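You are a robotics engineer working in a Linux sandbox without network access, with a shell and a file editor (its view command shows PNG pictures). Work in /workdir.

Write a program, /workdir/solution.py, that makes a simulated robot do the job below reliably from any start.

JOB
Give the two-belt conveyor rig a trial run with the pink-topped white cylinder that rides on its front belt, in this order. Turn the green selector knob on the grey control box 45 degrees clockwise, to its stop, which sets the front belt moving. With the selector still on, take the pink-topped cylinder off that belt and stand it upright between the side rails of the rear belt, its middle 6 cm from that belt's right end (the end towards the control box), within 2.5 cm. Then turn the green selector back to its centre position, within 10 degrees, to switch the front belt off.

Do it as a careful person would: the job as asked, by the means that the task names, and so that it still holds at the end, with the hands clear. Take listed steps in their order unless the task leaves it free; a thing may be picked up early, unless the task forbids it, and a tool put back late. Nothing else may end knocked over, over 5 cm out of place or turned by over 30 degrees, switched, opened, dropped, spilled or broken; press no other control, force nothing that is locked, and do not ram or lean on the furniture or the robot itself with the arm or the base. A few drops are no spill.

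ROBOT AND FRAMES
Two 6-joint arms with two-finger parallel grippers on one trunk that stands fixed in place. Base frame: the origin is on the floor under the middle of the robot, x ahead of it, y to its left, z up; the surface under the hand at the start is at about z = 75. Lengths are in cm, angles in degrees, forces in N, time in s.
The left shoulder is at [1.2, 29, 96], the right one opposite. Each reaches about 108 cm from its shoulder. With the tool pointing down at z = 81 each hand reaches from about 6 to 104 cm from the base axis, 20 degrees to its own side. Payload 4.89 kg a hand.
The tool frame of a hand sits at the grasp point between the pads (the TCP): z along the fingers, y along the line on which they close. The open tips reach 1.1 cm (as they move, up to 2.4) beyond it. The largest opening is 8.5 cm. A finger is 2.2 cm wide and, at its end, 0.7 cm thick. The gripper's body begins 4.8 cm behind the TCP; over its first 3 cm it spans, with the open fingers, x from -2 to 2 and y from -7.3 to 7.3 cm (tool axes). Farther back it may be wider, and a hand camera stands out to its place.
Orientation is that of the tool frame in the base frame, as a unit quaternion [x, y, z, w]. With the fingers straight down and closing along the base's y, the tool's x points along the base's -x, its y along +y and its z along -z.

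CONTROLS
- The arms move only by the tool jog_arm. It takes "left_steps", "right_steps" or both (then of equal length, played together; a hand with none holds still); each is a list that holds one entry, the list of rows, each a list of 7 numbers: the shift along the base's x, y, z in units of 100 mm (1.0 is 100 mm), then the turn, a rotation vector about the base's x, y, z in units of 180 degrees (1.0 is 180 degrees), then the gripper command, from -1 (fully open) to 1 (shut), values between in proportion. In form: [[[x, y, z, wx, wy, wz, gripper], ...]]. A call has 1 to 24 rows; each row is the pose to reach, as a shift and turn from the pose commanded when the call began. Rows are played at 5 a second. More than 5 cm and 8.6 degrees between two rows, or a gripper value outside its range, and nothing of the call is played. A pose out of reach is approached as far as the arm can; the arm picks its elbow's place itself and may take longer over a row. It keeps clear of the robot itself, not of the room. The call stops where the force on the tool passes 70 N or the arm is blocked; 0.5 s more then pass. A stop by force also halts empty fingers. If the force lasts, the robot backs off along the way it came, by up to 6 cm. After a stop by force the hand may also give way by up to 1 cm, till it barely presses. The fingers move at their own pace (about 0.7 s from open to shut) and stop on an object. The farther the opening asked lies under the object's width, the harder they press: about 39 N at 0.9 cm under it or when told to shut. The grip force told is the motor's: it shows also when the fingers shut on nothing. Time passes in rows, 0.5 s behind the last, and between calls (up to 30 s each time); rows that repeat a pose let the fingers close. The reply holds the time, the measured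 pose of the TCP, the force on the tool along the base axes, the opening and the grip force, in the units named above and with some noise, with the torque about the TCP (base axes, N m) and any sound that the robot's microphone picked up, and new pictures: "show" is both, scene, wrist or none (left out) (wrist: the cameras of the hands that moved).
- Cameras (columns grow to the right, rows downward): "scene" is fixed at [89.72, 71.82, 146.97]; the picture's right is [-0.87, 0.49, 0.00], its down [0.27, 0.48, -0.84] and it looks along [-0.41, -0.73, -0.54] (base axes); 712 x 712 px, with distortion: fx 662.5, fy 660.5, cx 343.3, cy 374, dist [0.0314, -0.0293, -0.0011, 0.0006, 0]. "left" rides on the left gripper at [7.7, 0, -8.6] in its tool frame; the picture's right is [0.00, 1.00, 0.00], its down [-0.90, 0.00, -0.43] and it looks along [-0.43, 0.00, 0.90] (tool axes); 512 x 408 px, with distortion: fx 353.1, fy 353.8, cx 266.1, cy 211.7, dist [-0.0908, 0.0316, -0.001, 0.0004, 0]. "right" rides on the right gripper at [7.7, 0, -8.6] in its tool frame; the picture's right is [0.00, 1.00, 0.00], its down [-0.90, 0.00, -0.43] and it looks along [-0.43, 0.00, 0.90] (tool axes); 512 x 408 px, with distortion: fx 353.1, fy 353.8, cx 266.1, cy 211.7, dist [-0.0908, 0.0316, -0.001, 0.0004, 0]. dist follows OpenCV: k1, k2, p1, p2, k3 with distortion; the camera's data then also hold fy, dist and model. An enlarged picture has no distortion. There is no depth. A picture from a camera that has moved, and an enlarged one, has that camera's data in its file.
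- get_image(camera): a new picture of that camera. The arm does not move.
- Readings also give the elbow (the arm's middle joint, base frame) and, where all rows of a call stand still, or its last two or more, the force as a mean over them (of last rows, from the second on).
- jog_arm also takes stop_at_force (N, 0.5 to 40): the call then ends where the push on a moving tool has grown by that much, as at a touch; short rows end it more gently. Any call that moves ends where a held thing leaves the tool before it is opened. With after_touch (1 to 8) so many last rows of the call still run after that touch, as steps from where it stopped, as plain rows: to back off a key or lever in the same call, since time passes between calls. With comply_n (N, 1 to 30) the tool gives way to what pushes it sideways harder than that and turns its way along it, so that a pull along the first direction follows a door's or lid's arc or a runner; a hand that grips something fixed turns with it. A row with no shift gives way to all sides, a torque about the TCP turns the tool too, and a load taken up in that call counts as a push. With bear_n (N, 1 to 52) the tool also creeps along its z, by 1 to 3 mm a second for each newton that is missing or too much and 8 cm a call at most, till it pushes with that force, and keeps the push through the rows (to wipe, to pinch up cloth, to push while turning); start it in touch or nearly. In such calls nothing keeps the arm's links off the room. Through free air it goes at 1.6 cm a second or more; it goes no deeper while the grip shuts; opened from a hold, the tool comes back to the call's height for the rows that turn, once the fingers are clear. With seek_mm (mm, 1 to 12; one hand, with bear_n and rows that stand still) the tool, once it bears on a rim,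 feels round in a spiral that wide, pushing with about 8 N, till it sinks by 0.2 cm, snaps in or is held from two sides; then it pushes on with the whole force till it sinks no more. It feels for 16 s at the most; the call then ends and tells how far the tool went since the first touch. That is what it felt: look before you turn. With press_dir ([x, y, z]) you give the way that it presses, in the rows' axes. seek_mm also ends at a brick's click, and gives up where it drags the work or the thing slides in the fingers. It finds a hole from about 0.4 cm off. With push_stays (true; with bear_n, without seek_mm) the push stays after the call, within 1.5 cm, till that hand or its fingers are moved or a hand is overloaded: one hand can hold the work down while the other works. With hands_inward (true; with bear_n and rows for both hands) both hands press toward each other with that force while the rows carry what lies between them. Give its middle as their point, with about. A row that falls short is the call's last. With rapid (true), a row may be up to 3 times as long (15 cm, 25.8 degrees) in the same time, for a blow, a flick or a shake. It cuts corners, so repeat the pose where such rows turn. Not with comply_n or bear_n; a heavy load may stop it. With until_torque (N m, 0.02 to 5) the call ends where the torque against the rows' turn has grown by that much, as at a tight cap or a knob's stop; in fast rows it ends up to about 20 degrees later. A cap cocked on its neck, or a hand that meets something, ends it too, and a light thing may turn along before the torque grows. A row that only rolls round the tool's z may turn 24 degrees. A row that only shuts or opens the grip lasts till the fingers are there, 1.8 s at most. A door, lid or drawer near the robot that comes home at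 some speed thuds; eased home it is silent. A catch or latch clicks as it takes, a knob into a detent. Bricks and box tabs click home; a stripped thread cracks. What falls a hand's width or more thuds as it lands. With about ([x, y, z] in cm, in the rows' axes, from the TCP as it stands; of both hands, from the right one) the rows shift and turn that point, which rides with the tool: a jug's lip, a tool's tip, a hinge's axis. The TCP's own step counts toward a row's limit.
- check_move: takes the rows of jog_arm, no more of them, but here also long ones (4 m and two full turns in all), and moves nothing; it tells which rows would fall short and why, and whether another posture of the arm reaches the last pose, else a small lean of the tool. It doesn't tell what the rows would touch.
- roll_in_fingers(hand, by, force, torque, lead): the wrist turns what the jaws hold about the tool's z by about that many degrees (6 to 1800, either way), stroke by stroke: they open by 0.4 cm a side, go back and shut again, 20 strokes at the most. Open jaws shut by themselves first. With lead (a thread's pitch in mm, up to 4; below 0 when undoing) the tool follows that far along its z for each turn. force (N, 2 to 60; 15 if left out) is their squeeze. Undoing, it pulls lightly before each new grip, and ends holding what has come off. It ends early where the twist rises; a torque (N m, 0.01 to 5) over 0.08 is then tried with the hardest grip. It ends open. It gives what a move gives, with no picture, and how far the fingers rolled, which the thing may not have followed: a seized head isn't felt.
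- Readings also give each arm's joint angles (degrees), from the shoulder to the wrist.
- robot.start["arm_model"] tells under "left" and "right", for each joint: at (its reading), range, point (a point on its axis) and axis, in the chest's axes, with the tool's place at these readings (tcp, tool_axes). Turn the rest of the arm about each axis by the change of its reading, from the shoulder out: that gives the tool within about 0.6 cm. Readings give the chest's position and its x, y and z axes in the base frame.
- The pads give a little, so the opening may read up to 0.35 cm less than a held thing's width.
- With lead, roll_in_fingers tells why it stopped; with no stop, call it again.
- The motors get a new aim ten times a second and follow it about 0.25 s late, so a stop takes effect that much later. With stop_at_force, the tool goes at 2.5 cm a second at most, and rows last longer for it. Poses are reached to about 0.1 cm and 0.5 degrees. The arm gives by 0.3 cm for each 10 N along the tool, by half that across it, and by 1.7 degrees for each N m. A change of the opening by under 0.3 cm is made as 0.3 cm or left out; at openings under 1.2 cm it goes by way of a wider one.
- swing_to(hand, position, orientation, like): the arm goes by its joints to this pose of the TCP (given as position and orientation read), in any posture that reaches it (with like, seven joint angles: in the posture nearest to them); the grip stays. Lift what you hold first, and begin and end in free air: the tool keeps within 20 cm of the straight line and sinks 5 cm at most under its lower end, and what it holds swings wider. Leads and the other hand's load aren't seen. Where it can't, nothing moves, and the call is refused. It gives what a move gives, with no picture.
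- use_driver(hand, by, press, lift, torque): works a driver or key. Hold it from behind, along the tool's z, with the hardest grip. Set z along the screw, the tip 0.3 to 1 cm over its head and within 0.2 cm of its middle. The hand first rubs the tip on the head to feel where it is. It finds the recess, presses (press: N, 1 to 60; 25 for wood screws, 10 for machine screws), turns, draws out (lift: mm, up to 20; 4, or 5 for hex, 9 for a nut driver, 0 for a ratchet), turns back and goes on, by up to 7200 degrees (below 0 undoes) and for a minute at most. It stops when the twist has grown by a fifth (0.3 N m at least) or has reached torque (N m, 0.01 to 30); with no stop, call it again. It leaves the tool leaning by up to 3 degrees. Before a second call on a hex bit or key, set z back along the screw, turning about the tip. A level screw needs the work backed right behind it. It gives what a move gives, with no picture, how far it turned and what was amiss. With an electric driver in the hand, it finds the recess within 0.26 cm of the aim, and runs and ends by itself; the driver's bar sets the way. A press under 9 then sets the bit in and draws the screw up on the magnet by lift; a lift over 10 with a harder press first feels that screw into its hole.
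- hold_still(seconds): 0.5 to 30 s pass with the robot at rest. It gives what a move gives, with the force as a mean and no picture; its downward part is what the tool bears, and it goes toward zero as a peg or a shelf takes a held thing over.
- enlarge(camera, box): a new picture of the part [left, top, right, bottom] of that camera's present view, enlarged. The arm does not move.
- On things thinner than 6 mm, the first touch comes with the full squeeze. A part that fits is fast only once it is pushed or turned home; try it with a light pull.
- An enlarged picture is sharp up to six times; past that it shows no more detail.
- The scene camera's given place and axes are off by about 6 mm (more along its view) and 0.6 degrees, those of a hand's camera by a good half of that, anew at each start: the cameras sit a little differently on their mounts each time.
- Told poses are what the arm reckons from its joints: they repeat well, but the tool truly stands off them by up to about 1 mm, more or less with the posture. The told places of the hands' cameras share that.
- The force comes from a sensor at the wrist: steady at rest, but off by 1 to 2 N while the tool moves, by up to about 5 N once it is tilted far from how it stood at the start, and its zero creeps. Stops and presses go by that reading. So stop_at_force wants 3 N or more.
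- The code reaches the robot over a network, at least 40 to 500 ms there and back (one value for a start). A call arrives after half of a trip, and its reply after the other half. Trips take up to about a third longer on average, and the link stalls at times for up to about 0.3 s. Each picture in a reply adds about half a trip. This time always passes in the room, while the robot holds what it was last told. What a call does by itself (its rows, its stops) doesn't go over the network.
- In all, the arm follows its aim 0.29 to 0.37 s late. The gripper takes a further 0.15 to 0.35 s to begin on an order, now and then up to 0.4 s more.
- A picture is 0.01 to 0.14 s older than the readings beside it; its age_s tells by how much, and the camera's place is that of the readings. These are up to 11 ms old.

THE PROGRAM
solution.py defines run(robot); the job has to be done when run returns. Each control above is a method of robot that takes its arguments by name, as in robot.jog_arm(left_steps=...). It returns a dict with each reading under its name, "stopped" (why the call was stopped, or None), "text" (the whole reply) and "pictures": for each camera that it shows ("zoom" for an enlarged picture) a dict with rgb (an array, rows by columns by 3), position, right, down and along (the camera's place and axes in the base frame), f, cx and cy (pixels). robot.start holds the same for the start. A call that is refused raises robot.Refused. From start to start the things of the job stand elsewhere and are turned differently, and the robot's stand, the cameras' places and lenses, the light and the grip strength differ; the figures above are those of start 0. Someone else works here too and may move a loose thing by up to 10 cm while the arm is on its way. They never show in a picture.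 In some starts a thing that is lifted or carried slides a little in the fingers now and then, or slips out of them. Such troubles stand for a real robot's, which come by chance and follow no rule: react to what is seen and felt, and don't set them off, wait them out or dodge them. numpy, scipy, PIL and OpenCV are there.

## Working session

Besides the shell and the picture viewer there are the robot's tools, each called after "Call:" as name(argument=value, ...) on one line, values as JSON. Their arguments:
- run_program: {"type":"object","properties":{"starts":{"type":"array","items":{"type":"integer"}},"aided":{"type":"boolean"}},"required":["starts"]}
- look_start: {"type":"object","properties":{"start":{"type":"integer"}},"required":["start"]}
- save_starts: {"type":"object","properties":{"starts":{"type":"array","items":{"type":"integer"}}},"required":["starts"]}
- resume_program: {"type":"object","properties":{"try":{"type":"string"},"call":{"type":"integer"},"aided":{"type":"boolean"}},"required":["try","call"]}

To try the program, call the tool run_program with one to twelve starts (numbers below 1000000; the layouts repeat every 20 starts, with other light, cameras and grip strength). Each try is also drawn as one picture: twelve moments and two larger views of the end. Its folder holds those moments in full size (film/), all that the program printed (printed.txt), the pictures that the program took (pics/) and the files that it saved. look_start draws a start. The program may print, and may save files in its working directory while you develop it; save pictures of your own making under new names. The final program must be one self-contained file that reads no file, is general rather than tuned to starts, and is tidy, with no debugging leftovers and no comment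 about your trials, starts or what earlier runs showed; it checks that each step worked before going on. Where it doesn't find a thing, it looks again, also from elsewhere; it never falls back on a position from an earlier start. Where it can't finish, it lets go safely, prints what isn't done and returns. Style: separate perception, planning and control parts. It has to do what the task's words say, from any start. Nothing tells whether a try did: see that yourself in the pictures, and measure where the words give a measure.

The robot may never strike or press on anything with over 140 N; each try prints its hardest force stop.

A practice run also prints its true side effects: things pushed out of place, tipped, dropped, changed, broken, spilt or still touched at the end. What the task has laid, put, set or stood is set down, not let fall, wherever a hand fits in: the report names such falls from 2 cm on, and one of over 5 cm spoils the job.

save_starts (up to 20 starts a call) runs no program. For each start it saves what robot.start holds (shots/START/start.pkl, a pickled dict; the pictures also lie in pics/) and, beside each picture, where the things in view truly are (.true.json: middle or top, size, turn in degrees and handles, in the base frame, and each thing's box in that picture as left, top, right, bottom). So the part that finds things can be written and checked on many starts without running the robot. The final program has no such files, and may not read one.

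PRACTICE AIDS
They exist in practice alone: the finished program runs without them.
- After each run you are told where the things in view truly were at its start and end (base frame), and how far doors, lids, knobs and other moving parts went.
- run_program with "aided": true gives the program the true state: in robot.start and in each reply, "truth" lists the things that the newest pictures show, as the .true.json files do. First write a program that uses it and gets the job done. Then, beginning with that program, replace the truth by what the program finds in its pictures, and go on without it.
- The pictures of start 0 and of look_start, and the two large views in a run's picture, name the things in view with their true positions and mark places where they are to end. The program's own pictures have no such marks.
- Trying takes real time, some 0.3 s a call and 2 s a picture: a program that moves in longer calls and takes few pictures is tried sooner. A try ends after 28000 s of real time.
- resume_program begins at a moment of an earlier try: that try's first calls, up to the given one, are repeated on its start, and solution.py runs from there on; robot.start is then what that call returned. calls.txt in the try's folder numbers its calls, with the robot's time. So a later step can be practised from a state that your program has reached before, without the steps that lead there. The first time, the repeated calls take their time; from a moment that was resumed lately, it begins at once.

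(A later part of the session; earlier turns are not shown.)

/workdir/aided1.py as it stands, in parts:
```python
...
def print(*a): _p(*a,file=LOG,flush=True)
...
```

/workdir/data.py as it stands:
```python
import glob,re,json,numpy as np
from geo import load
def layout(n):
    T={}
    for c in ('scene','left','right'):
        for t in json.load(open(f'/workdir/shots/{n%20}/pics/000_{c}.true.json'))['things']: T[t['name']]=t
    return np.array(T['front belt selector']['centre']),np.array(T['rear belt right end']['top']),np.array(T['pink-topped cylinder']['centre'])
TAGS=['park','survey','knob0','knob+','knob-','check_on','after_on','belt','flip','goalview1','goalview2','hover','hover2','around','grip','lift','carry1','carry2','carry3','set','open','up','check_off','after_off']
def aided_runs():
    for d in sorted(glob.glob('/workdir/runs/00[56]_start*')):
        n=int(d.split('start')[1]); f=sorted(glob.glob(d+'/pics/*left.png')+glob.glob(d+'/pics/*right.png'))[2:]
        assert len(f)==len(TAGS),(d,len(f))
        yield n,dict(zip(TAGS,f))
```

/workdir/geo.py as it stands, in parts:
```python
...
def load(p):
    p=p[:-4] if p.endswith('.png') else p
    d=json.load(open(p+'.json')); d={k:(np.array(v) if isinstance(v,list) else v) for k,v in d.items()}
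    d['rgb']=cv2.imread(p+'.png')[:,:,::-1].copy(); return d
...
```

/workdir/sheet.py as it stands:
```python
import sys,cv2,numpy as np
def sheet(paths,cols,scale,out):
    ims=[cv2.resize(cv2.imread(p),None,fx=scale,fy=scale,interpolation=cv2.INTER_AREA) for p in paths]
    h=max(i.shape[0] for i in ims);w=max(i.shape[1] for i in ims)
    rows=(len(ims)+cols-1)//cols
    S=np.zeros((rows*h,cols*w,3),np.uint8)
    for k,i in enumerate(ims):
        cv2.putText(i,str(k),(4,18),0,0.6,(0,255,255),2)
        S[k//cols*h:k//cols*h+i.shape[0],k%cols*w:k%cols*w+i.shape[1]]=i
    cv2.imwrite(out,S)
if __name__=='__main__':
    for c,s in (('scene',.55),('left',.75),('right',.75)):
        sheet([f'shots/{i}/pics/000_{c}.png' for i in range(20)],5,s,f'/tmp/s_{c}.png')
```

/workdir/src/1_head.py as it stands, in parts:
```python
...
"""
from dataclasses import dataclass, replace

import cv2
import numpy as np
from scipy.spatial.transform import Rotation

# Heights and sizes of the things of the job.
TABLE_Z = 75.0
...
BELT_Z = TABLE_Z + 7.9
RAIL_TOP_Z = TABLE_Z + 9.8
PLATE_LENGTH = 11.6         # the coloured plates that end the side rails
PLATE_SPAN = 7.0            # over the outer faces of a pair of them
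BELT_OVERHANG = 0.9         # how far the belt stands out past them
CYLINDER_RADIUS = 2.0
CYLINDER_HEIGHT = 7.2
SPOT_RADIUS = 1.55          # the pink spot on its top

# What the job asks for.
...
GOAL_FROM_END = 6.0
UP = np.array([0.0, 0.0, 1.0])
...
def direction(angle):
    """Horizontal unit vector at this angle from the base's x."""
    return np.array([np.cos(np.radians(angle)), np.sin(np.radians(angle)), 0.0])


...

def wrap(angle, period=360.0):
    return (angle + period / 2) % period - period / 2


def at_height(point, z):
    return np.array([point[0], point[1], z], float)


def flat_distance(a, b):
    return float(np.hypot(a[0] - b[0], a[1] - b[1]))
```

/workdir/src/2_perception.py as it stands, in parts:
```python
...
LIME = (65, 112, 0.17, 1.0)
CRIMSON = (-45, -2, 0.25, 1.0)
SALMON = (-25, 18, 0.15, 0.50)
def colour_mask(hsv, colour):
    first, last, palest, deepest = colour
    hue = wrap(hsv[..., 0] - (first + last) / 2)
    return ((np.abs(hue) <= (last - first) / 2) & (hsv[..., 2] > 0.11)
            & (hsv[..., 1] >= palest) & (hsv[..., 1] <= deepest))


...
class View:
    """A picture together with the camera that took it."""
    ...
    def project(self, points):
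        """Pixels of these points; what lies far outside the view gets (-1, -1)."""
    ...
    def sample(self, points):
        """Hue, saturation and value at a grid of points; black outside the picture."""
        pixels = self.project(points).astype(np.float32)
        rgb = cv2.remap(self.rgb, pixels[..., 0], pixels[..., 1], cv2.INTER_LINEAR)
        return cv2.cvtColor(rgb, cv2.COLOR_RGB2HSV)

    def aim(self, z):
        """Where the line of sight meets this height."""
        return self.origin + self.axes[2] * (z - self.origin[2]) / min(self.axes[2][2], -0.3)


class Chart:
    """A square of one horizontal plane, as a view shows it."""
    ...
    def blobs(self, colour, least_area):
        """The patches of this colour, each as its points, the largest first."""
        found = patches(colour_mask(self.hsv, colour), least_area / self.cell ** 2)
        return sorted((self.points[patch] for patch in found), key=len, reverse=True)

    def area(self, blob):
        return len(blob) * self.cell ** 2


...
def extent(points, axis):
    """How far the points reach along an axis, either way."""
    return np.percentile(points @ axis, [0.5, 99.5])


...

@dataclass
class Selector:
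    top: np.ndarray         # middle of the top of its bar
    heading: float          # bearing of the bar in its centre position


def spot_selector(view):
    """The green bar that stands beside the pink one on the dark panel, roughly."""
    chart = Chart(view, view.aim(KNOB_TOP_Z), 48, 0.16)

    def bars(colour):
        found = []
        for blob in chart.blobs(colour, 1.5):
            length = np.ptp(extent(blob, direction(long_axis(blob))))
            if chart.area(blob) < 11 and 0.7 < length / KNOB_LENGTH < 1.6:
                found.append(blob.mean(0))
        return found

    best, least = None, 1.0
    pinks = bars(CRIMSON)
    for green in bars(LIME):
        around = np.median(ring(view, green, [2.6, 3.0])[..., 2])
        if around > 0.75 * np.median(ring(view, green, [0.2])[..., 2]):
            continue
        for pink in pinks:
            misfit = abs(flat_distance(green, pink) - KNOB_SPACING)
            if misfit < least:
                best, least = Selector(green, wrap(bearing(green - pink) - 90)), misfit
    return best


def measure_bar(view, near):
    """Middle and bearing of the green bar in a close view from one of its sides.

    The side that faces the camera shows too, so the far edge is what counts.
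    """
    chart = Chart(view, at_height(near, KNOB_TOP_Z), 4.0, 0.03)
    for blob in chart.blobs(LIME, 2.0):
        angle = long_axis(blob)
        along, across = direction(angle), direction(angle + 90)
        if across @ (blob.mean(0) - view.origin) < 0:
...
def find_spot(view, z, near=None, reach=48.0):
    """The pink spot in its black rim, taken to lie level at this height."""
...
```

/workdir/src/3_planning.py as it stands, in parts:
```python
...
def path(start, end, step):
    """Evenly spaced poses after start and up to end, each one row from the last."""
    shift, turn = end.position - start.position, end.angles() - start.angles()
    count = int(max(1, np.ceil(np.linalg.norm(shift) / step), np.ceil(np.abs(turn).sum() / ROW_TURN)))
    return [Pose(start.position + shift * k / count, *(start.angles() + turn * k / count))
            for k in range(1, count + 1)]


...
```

```bash
cd /workdir && cat > expo.py <<'E'
import glob,cv2,numpy as np,json
from sheet import sheet
from geo import *
from data import layout
S=[]
for d in sorted(glob.glob('shots/*'))+sorted(glob.glob('runs/00[78]_*')):
    n=int(d.split('/')[1].split('start')[-1])
    for c in ('left','right'):
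        p=f'{d}/pics/000_{c}.png'; im=cv2.imread(p)[:,:,::-1].astype(float)
        hsv=cv2.cvtColor((im/255).astype(np.float32),cv2.COLOR_RGB2HSV)
        blue=(abs(hsv[...,0]-198)<18)&(hsv[...,1]>.45)
        t=np.median(im[blue],0) if blue.sum()>3000 else np.zeros(3)
        g=im.mean(2); noise=np.median(np.abs(g-cv2.medianBlur(g.astype(np.float32),3)))
        S.append((n,c,p,t,(im.min(2)>245).mean(),g.mean(),noise))
for c in ('left','right'):
    A=sorted([s for s in S if s[1]==c],key=lambda s:s[3][2])
    print(c,'table blue pct',np.percentile([s[3][2] for s in A],[0,5,25,50,75,95,100]))
    for s in A[:6]+A[-8:]: print('  ',s[0],s[3],round(s[4],2),round(s[5]),round(s[6],1))
    print(' cast g/b',[(s[0],round(s[3][1]/max(s[3][2],1),2)) for s in (lambda B:B[:3]+B[-3:])(sorted(A,key=lambda s:s[3][1]/max(s[3][2],1)))])
    sheet([s[2] for s in A[:4]+A[-6:]],5,.6,f'/tmp/e_{c}.png')
a=np.vstack([cv2.imread('/tmp/e_left.png'),cv2.imread('/tmp/e_right.png')]); cv2.imwrite('/tmp/a.png',a)
E
python expo.py
```

```text
left table blue pct [ 74.    84.75 104.75 124.5  147.   177.75 236.  ]
   131 [22. 59. 74.] 0.0 77 0.3
   138 [31. 63. 77.] 0.0 98 0.7
   5 [24. 61. 79.] 0.0 82 1.0
   150 [28. 65. 80.] 0.0 75 0.3
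   123 [25. 63. 81.] 0.0 69 0.7
   140 [27. 63. 81.] 0.0 69 0.3
   127 [ 51. 140. 177.] 0.05 125 0.3
   147 [ 48. 125. 177.] 0.0 119 0.3
   19 [ 61. 142. 180.] 0.05 133 1.0
   168 [ 54. 143. 182.] 0.02 127 0.3
   2 [ 65. 142. 185.] 0.06 132 0.7
   159 [ 66. 165. 195.] 0.05 131 0.7
   144 [ 69. 157. 200.] 0.08 143 0.3
   45 [ 94. 198. 236.] 0.25 177 0.3
 cast g/b [(174, np.float64(0.66)), (129, np.float64(0.7)), (147, np.float64(0.71)), (45, np.float64(0.84)), (154, np.float64(0.84)), (159, np.float64(0.85))]
right table blue pct [ 83.    91.5  110.5  140.   162.25 183.5  191.  ]
   3 [27. 66. 83.] 0.0 60 1.0
   150 [26. 68. 84.] 0.0 62 0.7
   100 [31. 71. 88.] 0.0 59 0.3
   178 [27. 69. 88.] 0.0 58 1.3
   25 [32. 73. 88.] 0.0 60 0.3
   112 [26. 71. 90.] 0.0 59 0.3
   106 [ 48. 137. 183.] 0.0 105 0.7
   16 [ 51. 142. 183.] 0.0 108 0.3
   168 [ 58. 146. 185.] 0.02 113 0.3
   139 [ 70. 150. 186.] 0.03 125 0.3
   162 [ 54. 140. 187.] 0.02 106 0.3
   109 [ 61. 149. 188.] 0.04 118 0.3
   107 [ 63. 156. 189.] 0.01 119 1.0
   13 [ 56. 144. 191.] 0.06 113 0.3
 cast g/b [(151, np.float64(0.7)), (129, np.float64(0.71)), (149, np.float64(0.72)), (104, np.float64(0.85)), (130, np.float64(0.85)), (159, np.float64(0.85))]
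```

View /tmp/a.png

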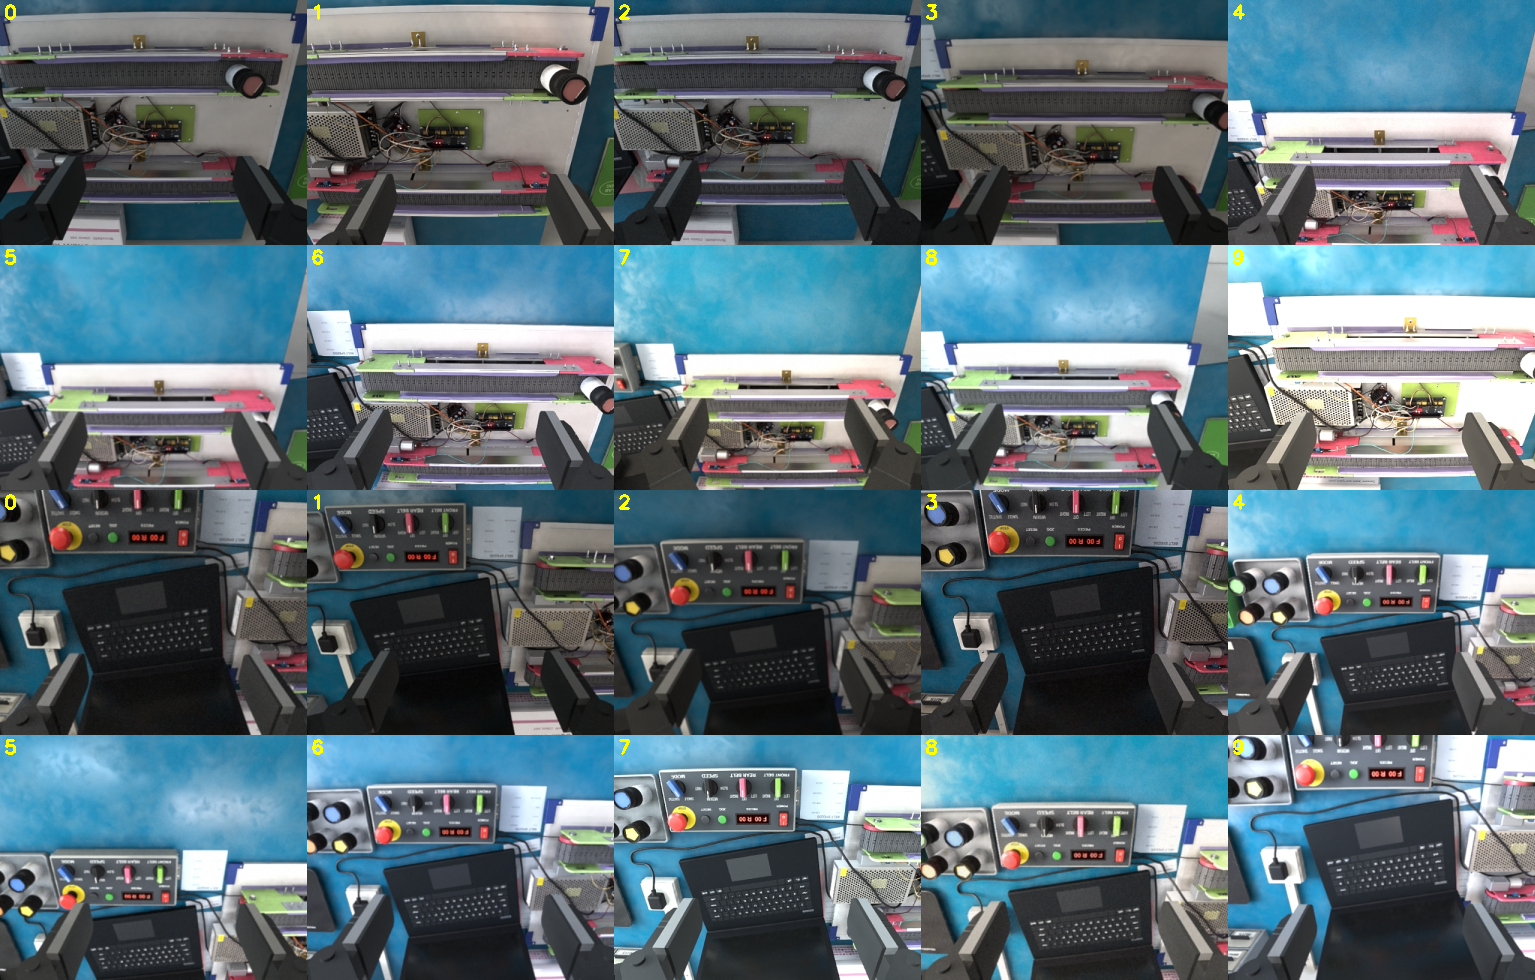

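```bash
cd /workdir && cat >> data.py <<'E'
def drops():
    for d in sorted(glob.glob('/workdir/runs/008_start*')):
        try: j=json.load(open(d+'/drop.json'))
        except FileNotFoundError: continue
        f=sorted(glob.glob(d+f'/pics/*{j["hand"]}.png'))
        after=f[-4:]; pos=lambda p:load(p)['position']
        before=[min(f[:-4],key=lambda q:np.linalg.norm(pos(q)-pos(p))) for p in after]
        c=np.array(j['pink-topped cylinder']['centre']); a=np.array(j['pink-spot cap']['centre'])-c
        yield d[-2:],j,before,after,c,a/np.linalg.norm(a)
E
python - <<'E'
from data import *
from sheet import sheet
P=[]
for n,j,b,a,c,u in drops():
    print(n,j['k'],j['hand'],np.round(c-j['top'],1),u.round(2),j['pink-topped cylinder'].get('size'),[round(float(np.linalg.norm(load(x)['position']-load(y)['position'])),2) for x,y in zip(a,b)])
    if n in('40','44','41'): P+=a
sheet(P,4,.75,'/tmp/a.png')
E
```

```text
40 2 right [11.2  4.3 -7.7] [0.93 0.35 0.  ] [4.0, 4.0, 7.0] [0.09, 0.17, 0.11, 0.08]
41 4 right [ 8.4  0.8 -6.2] [0. 0. 1.] [4.0, 4.0, 7.0] [0.13, 0.05, 0.05, 0.09]
42 4 right [ 9.6  0.7 -6.2] [0. 0. 1.] [4.0, 4.0, 7.0] [0.05, 0.08, 0.16, 0.07]
43 2 right [10.2  2.6 -7.8] [0.98 0.21 0.  ] [4.0, 4.0, 7.0] [0.07, 0.05, 0.02, 0.16]
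44 6 right [11.7  6.5 -7.5] [-0.97  0.22  0.06] [4.0, 4.0, 7.0] [0.16, 0.06, 0.08, 0.08]
46 2 right [11.7  1.8 -7.5] [ 0.99 -0.09  0.06] [4.0, 4.0, 7.0] [0.06, 0.15, 0.13, 0.08]
47 5 right [11.   1.4 -6.2] [0. 0. 1.] [4.0, 4.0, 7.0] [0.08, 0.17, 0.12, 0.1]
```

View /tmp/a.png

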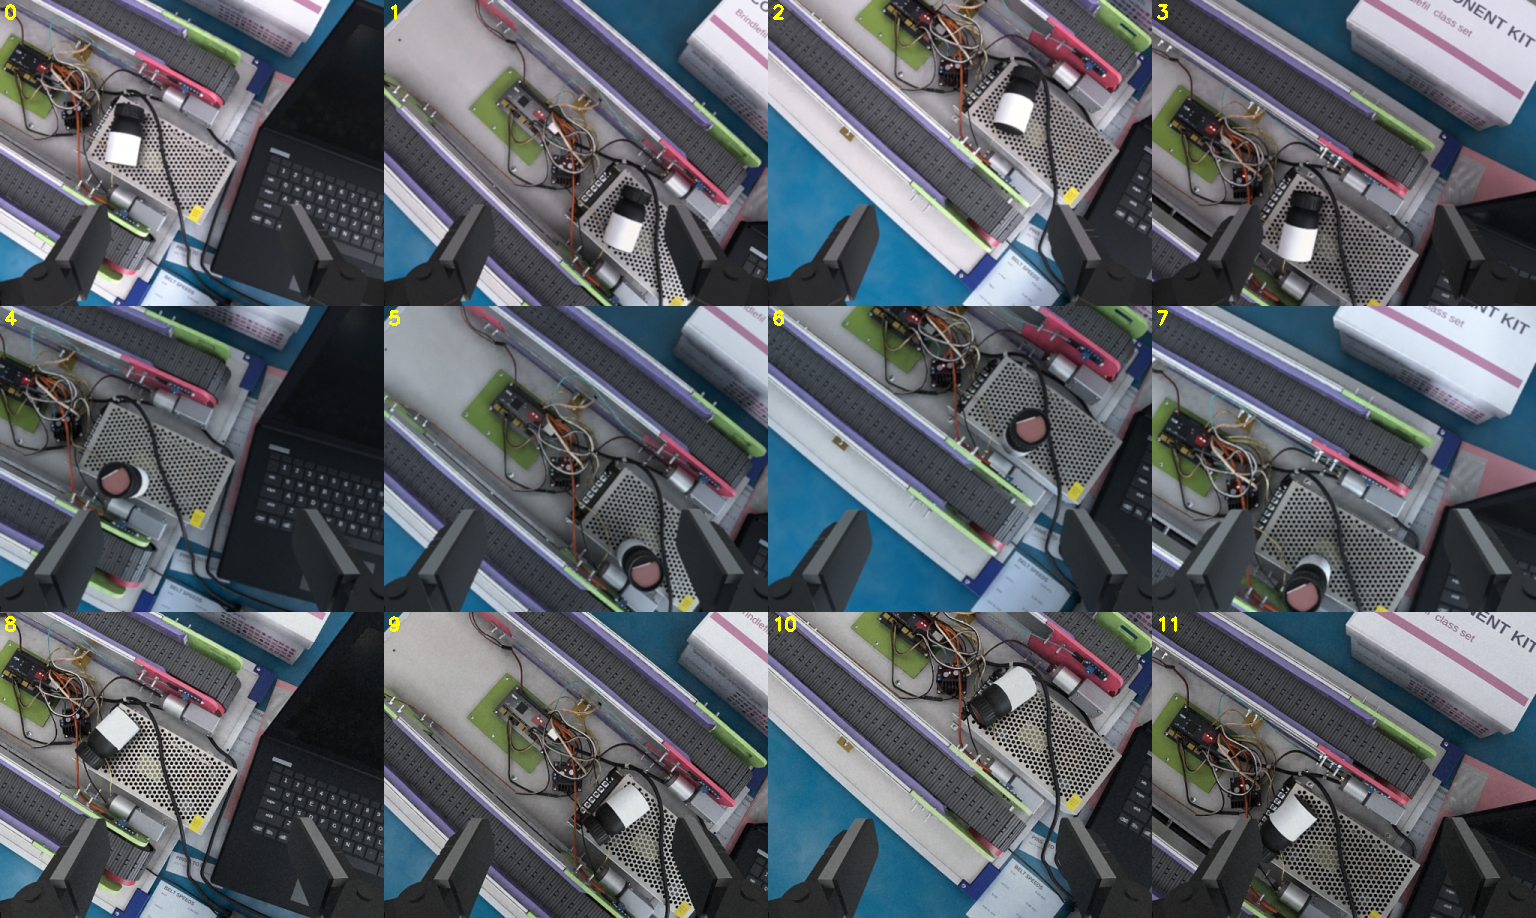

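```bash
cd /workdir && python - <<'E'
exec(open('src/1_head.py').read()+open('src/2_perception.py').read())
from data import *
ims=[]
for n,j,b,a,c,u in drops():
    if u[2]>.5: continue
    row=[]
    for p in a:
        v=View(load(p)); e2=v.origin-c; e2-=u*(e2@u); e2/=np.linalg.norm(e2); e1=np.cross(u,e2)
        s,t=np.meshgrid(np.arange(-5,5,.05),np.arange(-3,3,.05))
        P=c+s[...,None]*u+t[...,None]*e1+np.sqrt(np.maximum(0,4-t**2))[...,None]*e2
        im=cv2.cvtColor(v.sample(P),cv2.COLOR_HSV2BGR); im=cv2.resize(im,None,fx=1.5,fy=1.5)
        for k in range(1,10): im[:8,k*30]=(0,1,1)
        for k in range(1,6): im[k*30,:8]=(0,1,1)
        row.append(im)
    ims.append(np.hstack(row))
cv2.imwrite('/tmp/a.png',(np.vstack(ims)*255).astype(np.uint8))
for n in range(20):
    s,g,_=layout(n); p=s[:2]+[22,27]; d=[np.linalg.norm(g[:2]-b) for b in([6,-42],[6,42])]; b=[[6,-42],[6,42]][int(np.argmin(d))]
    print(n,round(min(d)),round(np.linalg.norm(p-b)),end=' | ')
E
```

```text
0 87 75 | 1 85 73 | 2 85 73 | 3 86 75 | 4 98 86 | 5 88 75 | 6 98 86 | 7 96 84 | 8 93 80 | 9 85 73 | 10 85 73 | 11 89 78 | 12 86 75 | 13 85 73 | 14 89 77 | 15 91 80 | 16 99 87 | 17 89 77 | 18 86 75 | 19 102 89 | 
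```

View /tmp/a.png

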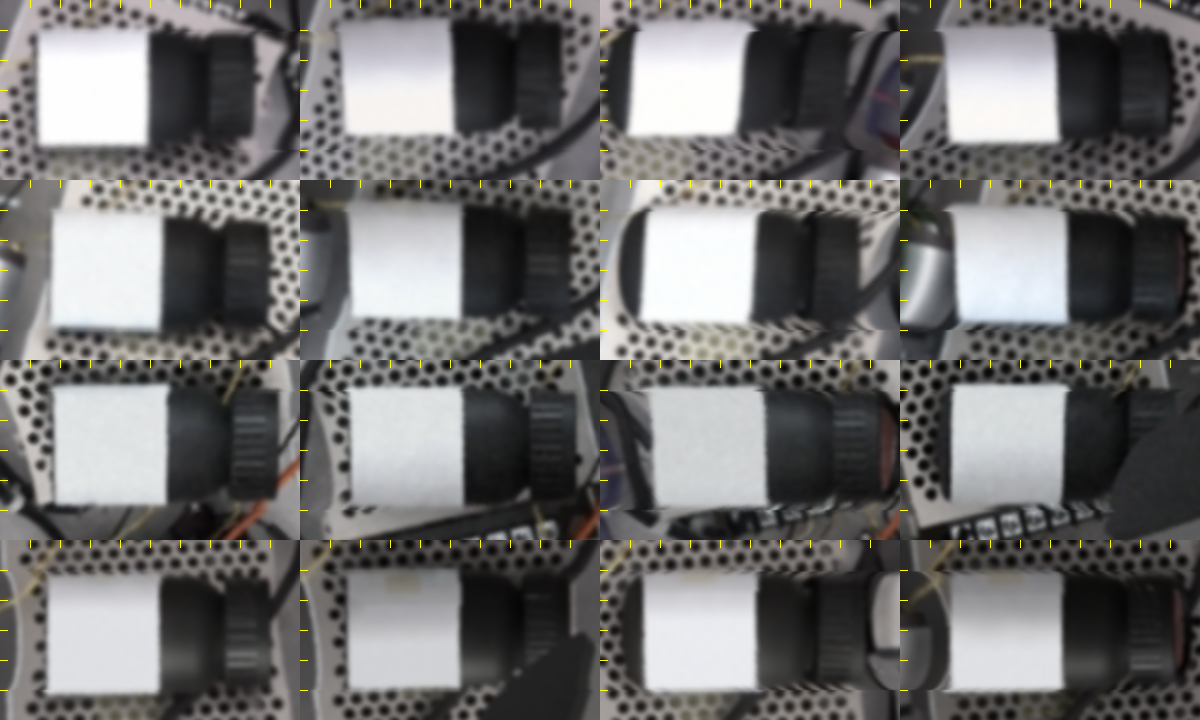

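```bash
cd /workdir && python - <<'E'
p='src/1_head.py'; s=open(p).read()
s=s.replace("""SPOT_RADIUS = 1.55          # the pink spot on its top
""","""HEAD_LENGTH = 3.4           # its black part, above the white label
SPOT_RADIUS = 1.55          # the pink spot on its top
""")
s=s.replace("from dataclasses import dataclass, replace\n","from dataclasses import dataclass, replace\nfrom itertools import combinations, product\n")
s=s.replace("""def wrap(""","""def unit(vectors):
    return vectors / np.linalg.norm(vectors, axis=-1, keepdims=True)


def wrap(""")
open(p,'w').write(s)

p='src/2_perception.py'; s=open(p).read()
a=s.index("@dataclass\nclass BeltEnd"); 
new='''@dataclass
class Cylinder:
    top: np.ndarray         # middle of its pink top
    axis: np.ndarray        # unit vector from its foot to its top

    def stands(self):
        return self.axis[2] > 0.95


def find_standing(views, near):
    """The upright cylinder at whatever height, where two lines of sight to its spot cross."""
    sights = []
    for view in views:
        spot = find_spot(view, BELT_Z + CYLINDER_HEIGHT, near, 20)
        if spot:
            sights.append((view.origin, spot))
    for (one, first), (other, second) in reversed(list(combinations(sights, 2))):
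        rays = np.array([first.middle - one, other - second.middle]).T
        shares = np.linalg.lstsq(rays, other - one, rcond=None)[0]
        ends = one + shares[0] * rays[:, 0], other - shares[1] * rays[:, 1]
        sizes = shares * [first.radius, second.radius] / SPOT_RADIUS
        if np.linalg.norm(ends[0] - ends[1]) < 0.7 and np.all(np.abs(sizes - 1) < 0.2):
            return Cylinder(np.mean(ends, 0), UP)
    return None


class SideMatcher:
    """Rates how well a view shows a cylinder's side: a white label under a black head."""

    # Points as (distance from the top, distance from the axis), on each part and just off it.
    LABEL = list(product((3.7, 4.7, 5.8, 6.9), (-1.65, -0.6, 0.6, 1.65)))
    OFF_LABEL = list(product((4.2, 5.3, 6.4), (-2.3, 2.3))) + list(product((3.1, 7.5), (-1.0, 1.0)))
    HEAD = list(product((0.3, 1.1, 2.3, 3.1), (-1.4, 0.0, 1.4)))
    OFF_HEAD = list(product((0.7, 1.8, 2.8), (-2.3, 2.3))) + list(product((-0.7,), (-1.0, 1.0)))

    def __init__(self, view):
        self.view = view
        brush = cv2.getStructuringElement(cv2.MORPH_ELLIPSE, (9, 9))
        level = np.percentile(view.rgb.min(2), 97)
        palest = cv2.morphologyEx(view.rgb.min(2), cv2.MORPH_OPEN, brush) / level
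        darkest = cv2.morphologyEx(view.rgb.max(2), cv2.MORPH_CLOSE, brush) / level
        self.white = cv2.GaussianBlur(np.clip((palest - 0.4) / 0.5, 0, 1), (0, 0), 2)
        self.black = cv2.GaussianBlur(np.clip((0.55 - darkest) / 0.35, 0, 1), (0, 0), 2)

    def _mean(self, shade, pattern, tops, axes):
        across = unit(np.cross(axes, self.view.origin - tops))
        frames = np.stack([-axes, across, np.cross(across, axes)], 1)
        depth, aside = np.array(pattern).T
        bulge = np.sqrt(np.maximum(0, CYLINDER_RADIUS ** 2 - aside ** 2))
        points = tops[:, None] + np.column_stack([depth, aside, bulge]) @ frames
        pixels = self.view.project(points)
        return map_coordinates(shade, [pixels[..., 1], pixels[..., 0]], order=1).mean(1)

    def rate(self, tops, axes):
        label, off_label = (self._mean(self.white, p, tops, axes) for p in (self.LABEL, self.OFF_LABEL))
        head, off_head = (self._mean(self.black, p, tops, axes) for p in (self.HEAD, self.OFF_HEAD))
        return np.minimum(label, head) + (label - off_label + head - off_head) / 2


def find_lying(views, near):
    """The cylinder on its side, by a search for the pose that fits all views but the worst."""
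    matchers = [SideMatcher(view) for view in views]

    def cylinders(guesses):
        """Tops and axes for rows of (middle, bearing, rise), the angles in radians."""
        turn, rise = guesses[:, 3], guesses[:, 4]
        axes = np.column_stack([np.cos(turn) * np.cos(rise), np.sin(turn) * np.cos(rise), np.sin(rise)])
        return guesses[:, :3] + axes * CYLINDER_HEIGHT / 2, axes

    def best(guesses, count):
        ratings = np.sort([matcher.rate(*cylinders(guesses)) for matcher in matchers], 0)[1:].mean(0)
        order = np.argsort(-ratings)[:count]
        return guesses[order], ratings[order[0]]

    steps = np.arange(-14, 14.1, 1.4)
    grid = product(near[0] + steps, near[1] + steps, np.arange(TABLE_Z + 2.5, RAIL_TOP_Z + 2, 2),
                   np.radians(range(0, 360, 20)), [0.0])
    guesses, rating = best(np.array(list(grid)), 200)
    noise = np.random.default_rng(0)
    for spread in np.geomspace(0.7, 0.05, 10):
        guesses = np.repeat(guesses, 2000 // len(guesses), 0)
        guesses, rating = best(guesses + noise.normal(0, spread, guesses.shape) * [1, 1, 1, 0.25, 0.25], 50)
    tops, axes = cylinders(guesses)
    return (Cylinder(tops[0], axes[0]),rating)


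@dataclass
class BeltEnd:
    middle: np.ndarray      # middle of the belt's end, at the height of its top run
    heading: float          # bearing across the belt, away from the robot

    def goal(self):
        return self.middle + GOAL_FROM_END * direction(self.heading + 90)


def belt_end_between(plates_middle, heading):
    """The right end of a belt whose last pair of plates has this middle."""
    end = plates_middle - (PLATE_LENGTH / 2 + BELT_OVERHANG) * direction(heading + 90)
    return BeltEnd(at_height(end, BELT_Z), heading)


def spot_rear_end(view, selector):
    """The rear belt's right end, roughly, by the red plate on its near side.

    The front belt, which runs beside the control box, has green plates there.
    """
    ahead, left = direction(selector.heading), direction(selector.heading + 90)
    chart = Chart(view, view.aim(RAIL_TOP_Z), 48, 0.16)
    found = []
    for red in chart.blobs(CRIMSON, 6.0):
        far_edge = extent(red, ahead)[1]
        ends = extent(red[red @ ahead > far_edge - 1.0], left)
        middle = ahead * (far_edge + PLATE_SPAN / 2 - PLATE_THICKNESS) + left * ends.mean()
        place = middle - selector.top
        if abs(np.ptp(ends) - PLATE_LENGTH) < 2.5 and place @ ahead > 20 and 5 < place @ left < 45:
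            found.append(middle)
    if not found:
        return None
    return belt_end_between(min(found, key=lambda middle: middle @ (ahead + left)), selector.heading)


def measure_plate(chart, colour, side, rough):
    """The belt's end as told by the outer edge of its near (side -1) or far (side 1) plate."""
    outward, left = side * direction(rough.heading), direction(rough.heading + 90)
    expected = rough.middle @ outward + PLATE_SPAN / 2
    parts = [blob[np.abs(blob @ outward - expected) < 1.6] for blob in chart.blobs(colour, 0.5)]
    plate = max(parts, key=len, default=[])
    if chart.area(plate) < 2.5:
        return None
    ends = extent(plate, left)
    if abs(np.ptp(ends) - PLATE_LENGTH) > 1.3:
        return None
    stations = np.linspace(ends[0] + 1, ends[1] - 1, 20)
    slices = [plate[np.abs(plate @ left - station) < 0.25] @ outward for station in stations]
    if not all(map(len, slices)):
        return None
    edge = np.array([part.max() for part in slices])
    slope = theilslopes(edge, stations)[0]
    level = edge - slope * (stations - ends.mean())
    if abs(slope) > 0.2 or np.median(np.abs(level - np.median(level))) > 0.15:
        return None
    middle = outward * (np.median(level) - PLATE_SPAN / 2) + left * ends.mean()
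    return belt_end_between(middle, rough.heading - side * np.degrees(np.arctan(slope)))


def measure_rear_end(view, rough):
    """The rear belt's right end, seen from above. One plate will do where glare hides the other."""
    chart = Chart(view, at_height(rough.goal(), RAIL_TOP_Z), 10.0, 0.04)
    ends = [end for end in (measure_plate(chart, LIME, 1, rough), measure_plate(chart, CRIMSON, -1, rough)) if end]
    if not ends or flat_distance(ends[0].goal(), ends[-1].goal()) > 1.2:
        return None
    return BeltEnd(np.mean([end.middle for end in ends], 0), np.mean([end.heading for end in ends]))


'''
s=s[:a]+new
open(p,'w').write(s)
p='src/1_head.py'; s=open(p).read()
s=s.replace("from scipy.spatial.transform import Rotation\n","from scipy.ndimage import map_coordinates\nfrom scipy.spatial.transform import Rotation\nfrom scipy.stats import theilslopes\n")
s=s.replace("PLATE_SPAN = 7.0 ","PLATE_THICKNESS = 0.5\nPLATE_SPAN = 7.0 ")
open(p,'w').write(s)
E
cat > evald.py <<'E'
import time
exec(open('src/1_head.py').read()+open('src/2_perception.py').read())
from data import *
for n,j,b,a,c,u in drops():
    top=c+3.7*u; near=c+[2,-3,0]
    for tag,fs in (('after',a),('before',b)):
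        V=[View(load(p)) for p in fs]; t=time.time()
        s=find_standing(V,near); t1=time.time(); l,r=find_lying(V,near)
        print(n,tag,'upright' if u[2]>.5 else 'lying',s and (s.top-top).round(2),'| lying',round(r,2),(l.top-3.7*l.axis-c).round(2),round(np.degrees(np.arccos(l.axis@u)),1),round(t1-t,1),round(time.time()-t1,1))
E
python evald.py
```

```text
40 after lying None | lying 1.64 [-0.39  0.17 -0.78] 2.8 0.4 1.7
40 before lying None | lying 0.77 [-13.31   6.09   2.23] 25.6 0.3 1.6
41 after upright [-0.03 -0.    0.92] | lying 0.65 [ 14.54 -10.37  -8.98] 91.6 0.3 1.6
41 before upright None | lying 0.82 [-10.56   9.7    0.13] 75.7 0.3 1.6
42 after upright [-0.11 -0.19 -0.2 ] | lying 0.76 [ 12.21 -11.08  -9.61] 79.7 0.4 1.6
42 before upright None | lying 0.79 [ 12.23 -10.55 -10.61] 104.2 0.3 1.6
43 after lying None | lying 1.65 [ 0.04  0.11 -0.63] 3.6 0.3 1.6
43 before lying None | lying 0.78 [ 11.46 -11.94  -8.39] 91.3 0.4 1.7
44 after lying None | lying 1.47 [-0.01 -0.14 -0.23] 7.9 0.3 1.6
44 before lying None | lying 0.74 [ 10.54 -15.91  -8.37] 114.1 0.3 1.6
46 after lying None | lying 1.45 [ 0.1  -0.08 -0.17] 1.3 0.4 1.6
46 before lying None | lying 0.72 [-13.29   8.5    2.41] 23.8 0.4 1.5
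47 after upright [-0.07  0.55 -0.07] | lying 0.76 [10.9  -8.96 -8.28] 103.8 0.4 1.6
47 before upright None | lying 0.84 [-12.76  10.02  -0.47] 74.1 0.4 1.5
```

```bash
cd /workdir && cat > evala.py <<'E'
import time,sys,collections
from multiprocessing import Pool
exec(open('src/1_head.py').read()+open('src/2_perception.py').read())
from data import *
cv2.setNumThreads(1)
def blue(p):
    im=cv2.imread(p)[:,:,::-1].astype(np.float32); h=cv2.cvtColor(im/255,cv2.COLOR_RGB2HSV)
    return np.median(im[(abs(h[...,0]-198)<18)&(h[...,1]>.45)],0)[2]
MODES={'plain':(None,(1,1,1),0,0),'bright':(240,(1,1,1),0,0),'bwarm':(230,(1.1,1.03,.95),.8,2),'bcool':(250,(.92,1,1.06),.8,2),'vbright':(280,(1,1,1),0,0),'dark':(68,(1,1,1),0,3),'dwarm':(68,(1.1,1,.92),1.2,2),'dcool':(70,(.9,1,1.08),1.2,2)}
def aug(p,mode):
    d=load(p); tgt,cast,bl,nz=MODES[mode]
    if tgt:
        g=tgt/blue(os.path.dirname(p)+'/000_'+p.split('_')[-1]); im=d['rgb'].astype(np.float32)*g*np.array(cast,np.float32)
        if bl: im=cv2.GaussianBlur(im,(0,0),bl)
        d['rgb']=np.clip(im+np.random.default_rng(1).normal(0,nz,im.shape),0,255).astype(np.uint8)
    return View(d)
import os
def job(a):
    (n,f),mode=a; sel,goal,_=layout(n); cyl=np.array([sel[0]+10.35,sel[1]+23.8,90.1]); V=lambda k:aug(f[k],mode); o={}
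    for k in ('survey','knob0'):
        s=spot_selector(V(k)); o['sel_'+k]=s and flat_distance(s.top,sel)
    m={k:measure_bar(V(k),sel+[.3,-.2,0]) for k in ('knob+','knob-','check_on','check_off')}
    o['bar']=flat_distance((m['knob+'][0]+m['knob-'][0])/2,sel) if m['knob+'] and m['knob-'] else None
    o['barang']=abs(m['knob+'][1]+m['knob-'][1])/2 if m['knob+'] and m['knob-'] else None
    o['on']=m['check_on'] and abs(m['check_on'][1]+45); o['off']=m['check_off'] and abs(m['check_off'][1])
    for k in ('belt','flip','hover','hover2','around','grip'):
        s=find_spot(V(k),90.1) if k=='belt' else find_spot(V(k),90.1,cyl,20 if k=='flip' else 12); o['spot_'+k]=s and flat_distance(s.middle,cyl)
    e=spot_rear_end(V('belt'),Selector(sel,1.0)); o['rough']=e and flat_distance(e.goal(),goal)
    for k in ('goalview1','goalview2'):
        e=measure_rear_end(V(k),BeltEnd(goal+[.5,-6,0],1.)); o[k]=e and flat_distance(e.goal(),goal); o[k+'x']=e and (e.goal()-goal)[0]; o[k+'h']=e and abs(e.heading)
    return n,mode,o
if __name__=='__main__':
    R=Pool(os.cpu_count()).map(job,list(product(list(aided_runs()),MODES)))
    print(' '*12,*[f'{m:>12s}' for m in MODES])
    for k in R[0][2]:
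        row=[]
        for m in MODES:
            v=[o[k] for n,mm,o in R if mm==m]; g=[x for x in v if x is not None]
            row.append(f'{len(v)-len(g):4d}x {(np.mean(g) if k[-1]=="x" else max(g)) if g else 0:6.2f}')
        print(f'{k:12s}',*row)
    import pickle; pickle.dump(R,open('/tmp/R.pkl','wb'))
E
nproc; time python evala.py
```

```text
2
                    plain       bright        bwarm        bcool      vbright         dark        dwarm        dcool
sel_survey      0x   0.59    2x   0.89    0x   1.05    2x   0.98    3x   1.09    0x   0.54    0x   0.69    1x   0.86
sel_knob0       0x   0.40    0x   0.64    2x   0.62    1x   0.70    0x   0.75    0x   0.44    0x   0.68    1x   0.48
bar             0x   0.16    2x   0.37    3x   0.39    2x   0.47    6x   0.42    0x   0.16    0x   0.16    2x   0.39
barang          0x   0.68    2x   4.81    3x   6.52    2x   2.42    6x   3.61    0x   1.08    0x   1.14    2x   2.17
on              0x   2.28    0x  14.14    0x  13.87    0x  10.65    3x  20.62    0x   1.87    0x   3.41    0x   9.56
off             0x   2.09    1x   5.85    1x   6.36    2x   6.01    6x   5.91    0x   2.42    0x   3.17    1x   5.30
spot_belt       0x   0.59    2x   0.59    5x   0.59    3x   0.59    4x   0.59    0x   0.58    0x   0.56    2x   0.61
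spot_flip       0x   0.62    4x   0.62   10x   0.63    7x   0.40   10x   0.39    0x   0.60    0x   0.59    3x   0.42
spot_hover      0x   0.62    3x   0.62    3x   0.62    4x   0.43    6x   0.62    0x   0.62    0x   0.61    3x   0.41
spot_hover2     0x   0.63    2x   0.63    2x   0.62    4x   0.52    3x   0.63    0x   0.61    0x   0.62    3x   0.49
spot_around     0x   0.68    0x   0.68    0x   0.69    1x   0.55    1x   0.68    0x   0.67    0x   0.66    2x   0.53
spot_grip       0x   0.61    0x   0.61    0x   0.62    1x   0.58    1x   0.61    1x   0.60    3x   0.59    4x   0.40
rough           0x   0.93    0x   1.11    0x   1.07    0x   1.16    0x   1.43    0x   0.93    0x   1.04    0x   0.92
goalview1       0x   0.90    4x   0.82    4x   0.87    7x   0.64   11x   0.60    0x   0.91    0x   0.88    0x   0.81
goalview1x      0x  -0.36    4x  -0.43    4x  -0.45    7x  -0.40   11x  -0.43    0x  -0.36    0x  -0.40    0x  -0.34
goalview1h      0x   0.55    4x   0.34    4x   1.15    7x   0.69   11x   0.91    0x   0.43    0x   1.01    0x   0.72
goalview2       0x   0.90    2x   0.85    2x   0.86    2x   0.81    3x   0.84    0x   0.88    0x   0.88    0x   0.81
goalview2x      0x  -0.33    2x  -0.37    2x  -0.38    2x  -0.36    3x  -0.36    0x  -0.32    0x  -0.35    0x  -0.31
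goalview2h      0x   0.79    2x   0.76    2x   0.70    2x   1.22    3x   1.26    0x   0.67    0x   0.41    0x   1.24
real	1m16.810s
user	2m6.644s
sys	0m21.291s
```

```bash
cd /workdir && cat > dbg2.py <<'E'
from evala import *
import pickle
R=pickle.load(open('/tmp/R.pkl','rb')); F=dict(aided_runs())
def bad(k,lim): return [(n,m) for n,m,o in R if m in('bright','bwarm','bcool','dcool') and (o[k] is None or o[k]>lim)]
def tile(n,m,key,mid,reach,cols):
    ch=Chart(aug(F[n][key],m),mid,reach,reach/80); rgb=cv2.cvtColor(ch.hsv,cv2.COLOR_HSV2BGR); k=rgb.copy()
    for c,v in cols: k[colour_mask(ch.hsv,c)]=v
    im=(np.vstack([rgb,k])*255).astype(np.uint8); cv2.putText(im,f'{n} {m}',(2,12),0,.45,(0,0,255),1); return im
rows=[]
def row(L,f):
    L=L[::max(1,len(L)//9)][:9]; t=[f(*x) for x in L]; t+=[0*t[0]]*(9-len(t)); rows.append(np.hstack(t))
row(bad('on',4),lambda n,m:tile(n,m,'check_on',at_height(layout(n)[0],81.3),4,[(LIME,(0,1,0))]))
row(bad('spot_hover',.8),lambda n,m:tile(n,m,'hover',layout(n)[0]+[10.35,23.8,9.9],4,[(SALMON,(0,0,1))]))
row(bad('goalview2',.9),lambda n,m:tile(n,m,'goalview2',at_height(layout(n)[1],84.8),8,[(LIME,(0,1,0)),(CRIMSON,(0,0,1))]))
cv2.imwrite('/tmp/a.png',np.vstack(rows))
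E
python dbg2.py
```

```text
(no output)
```

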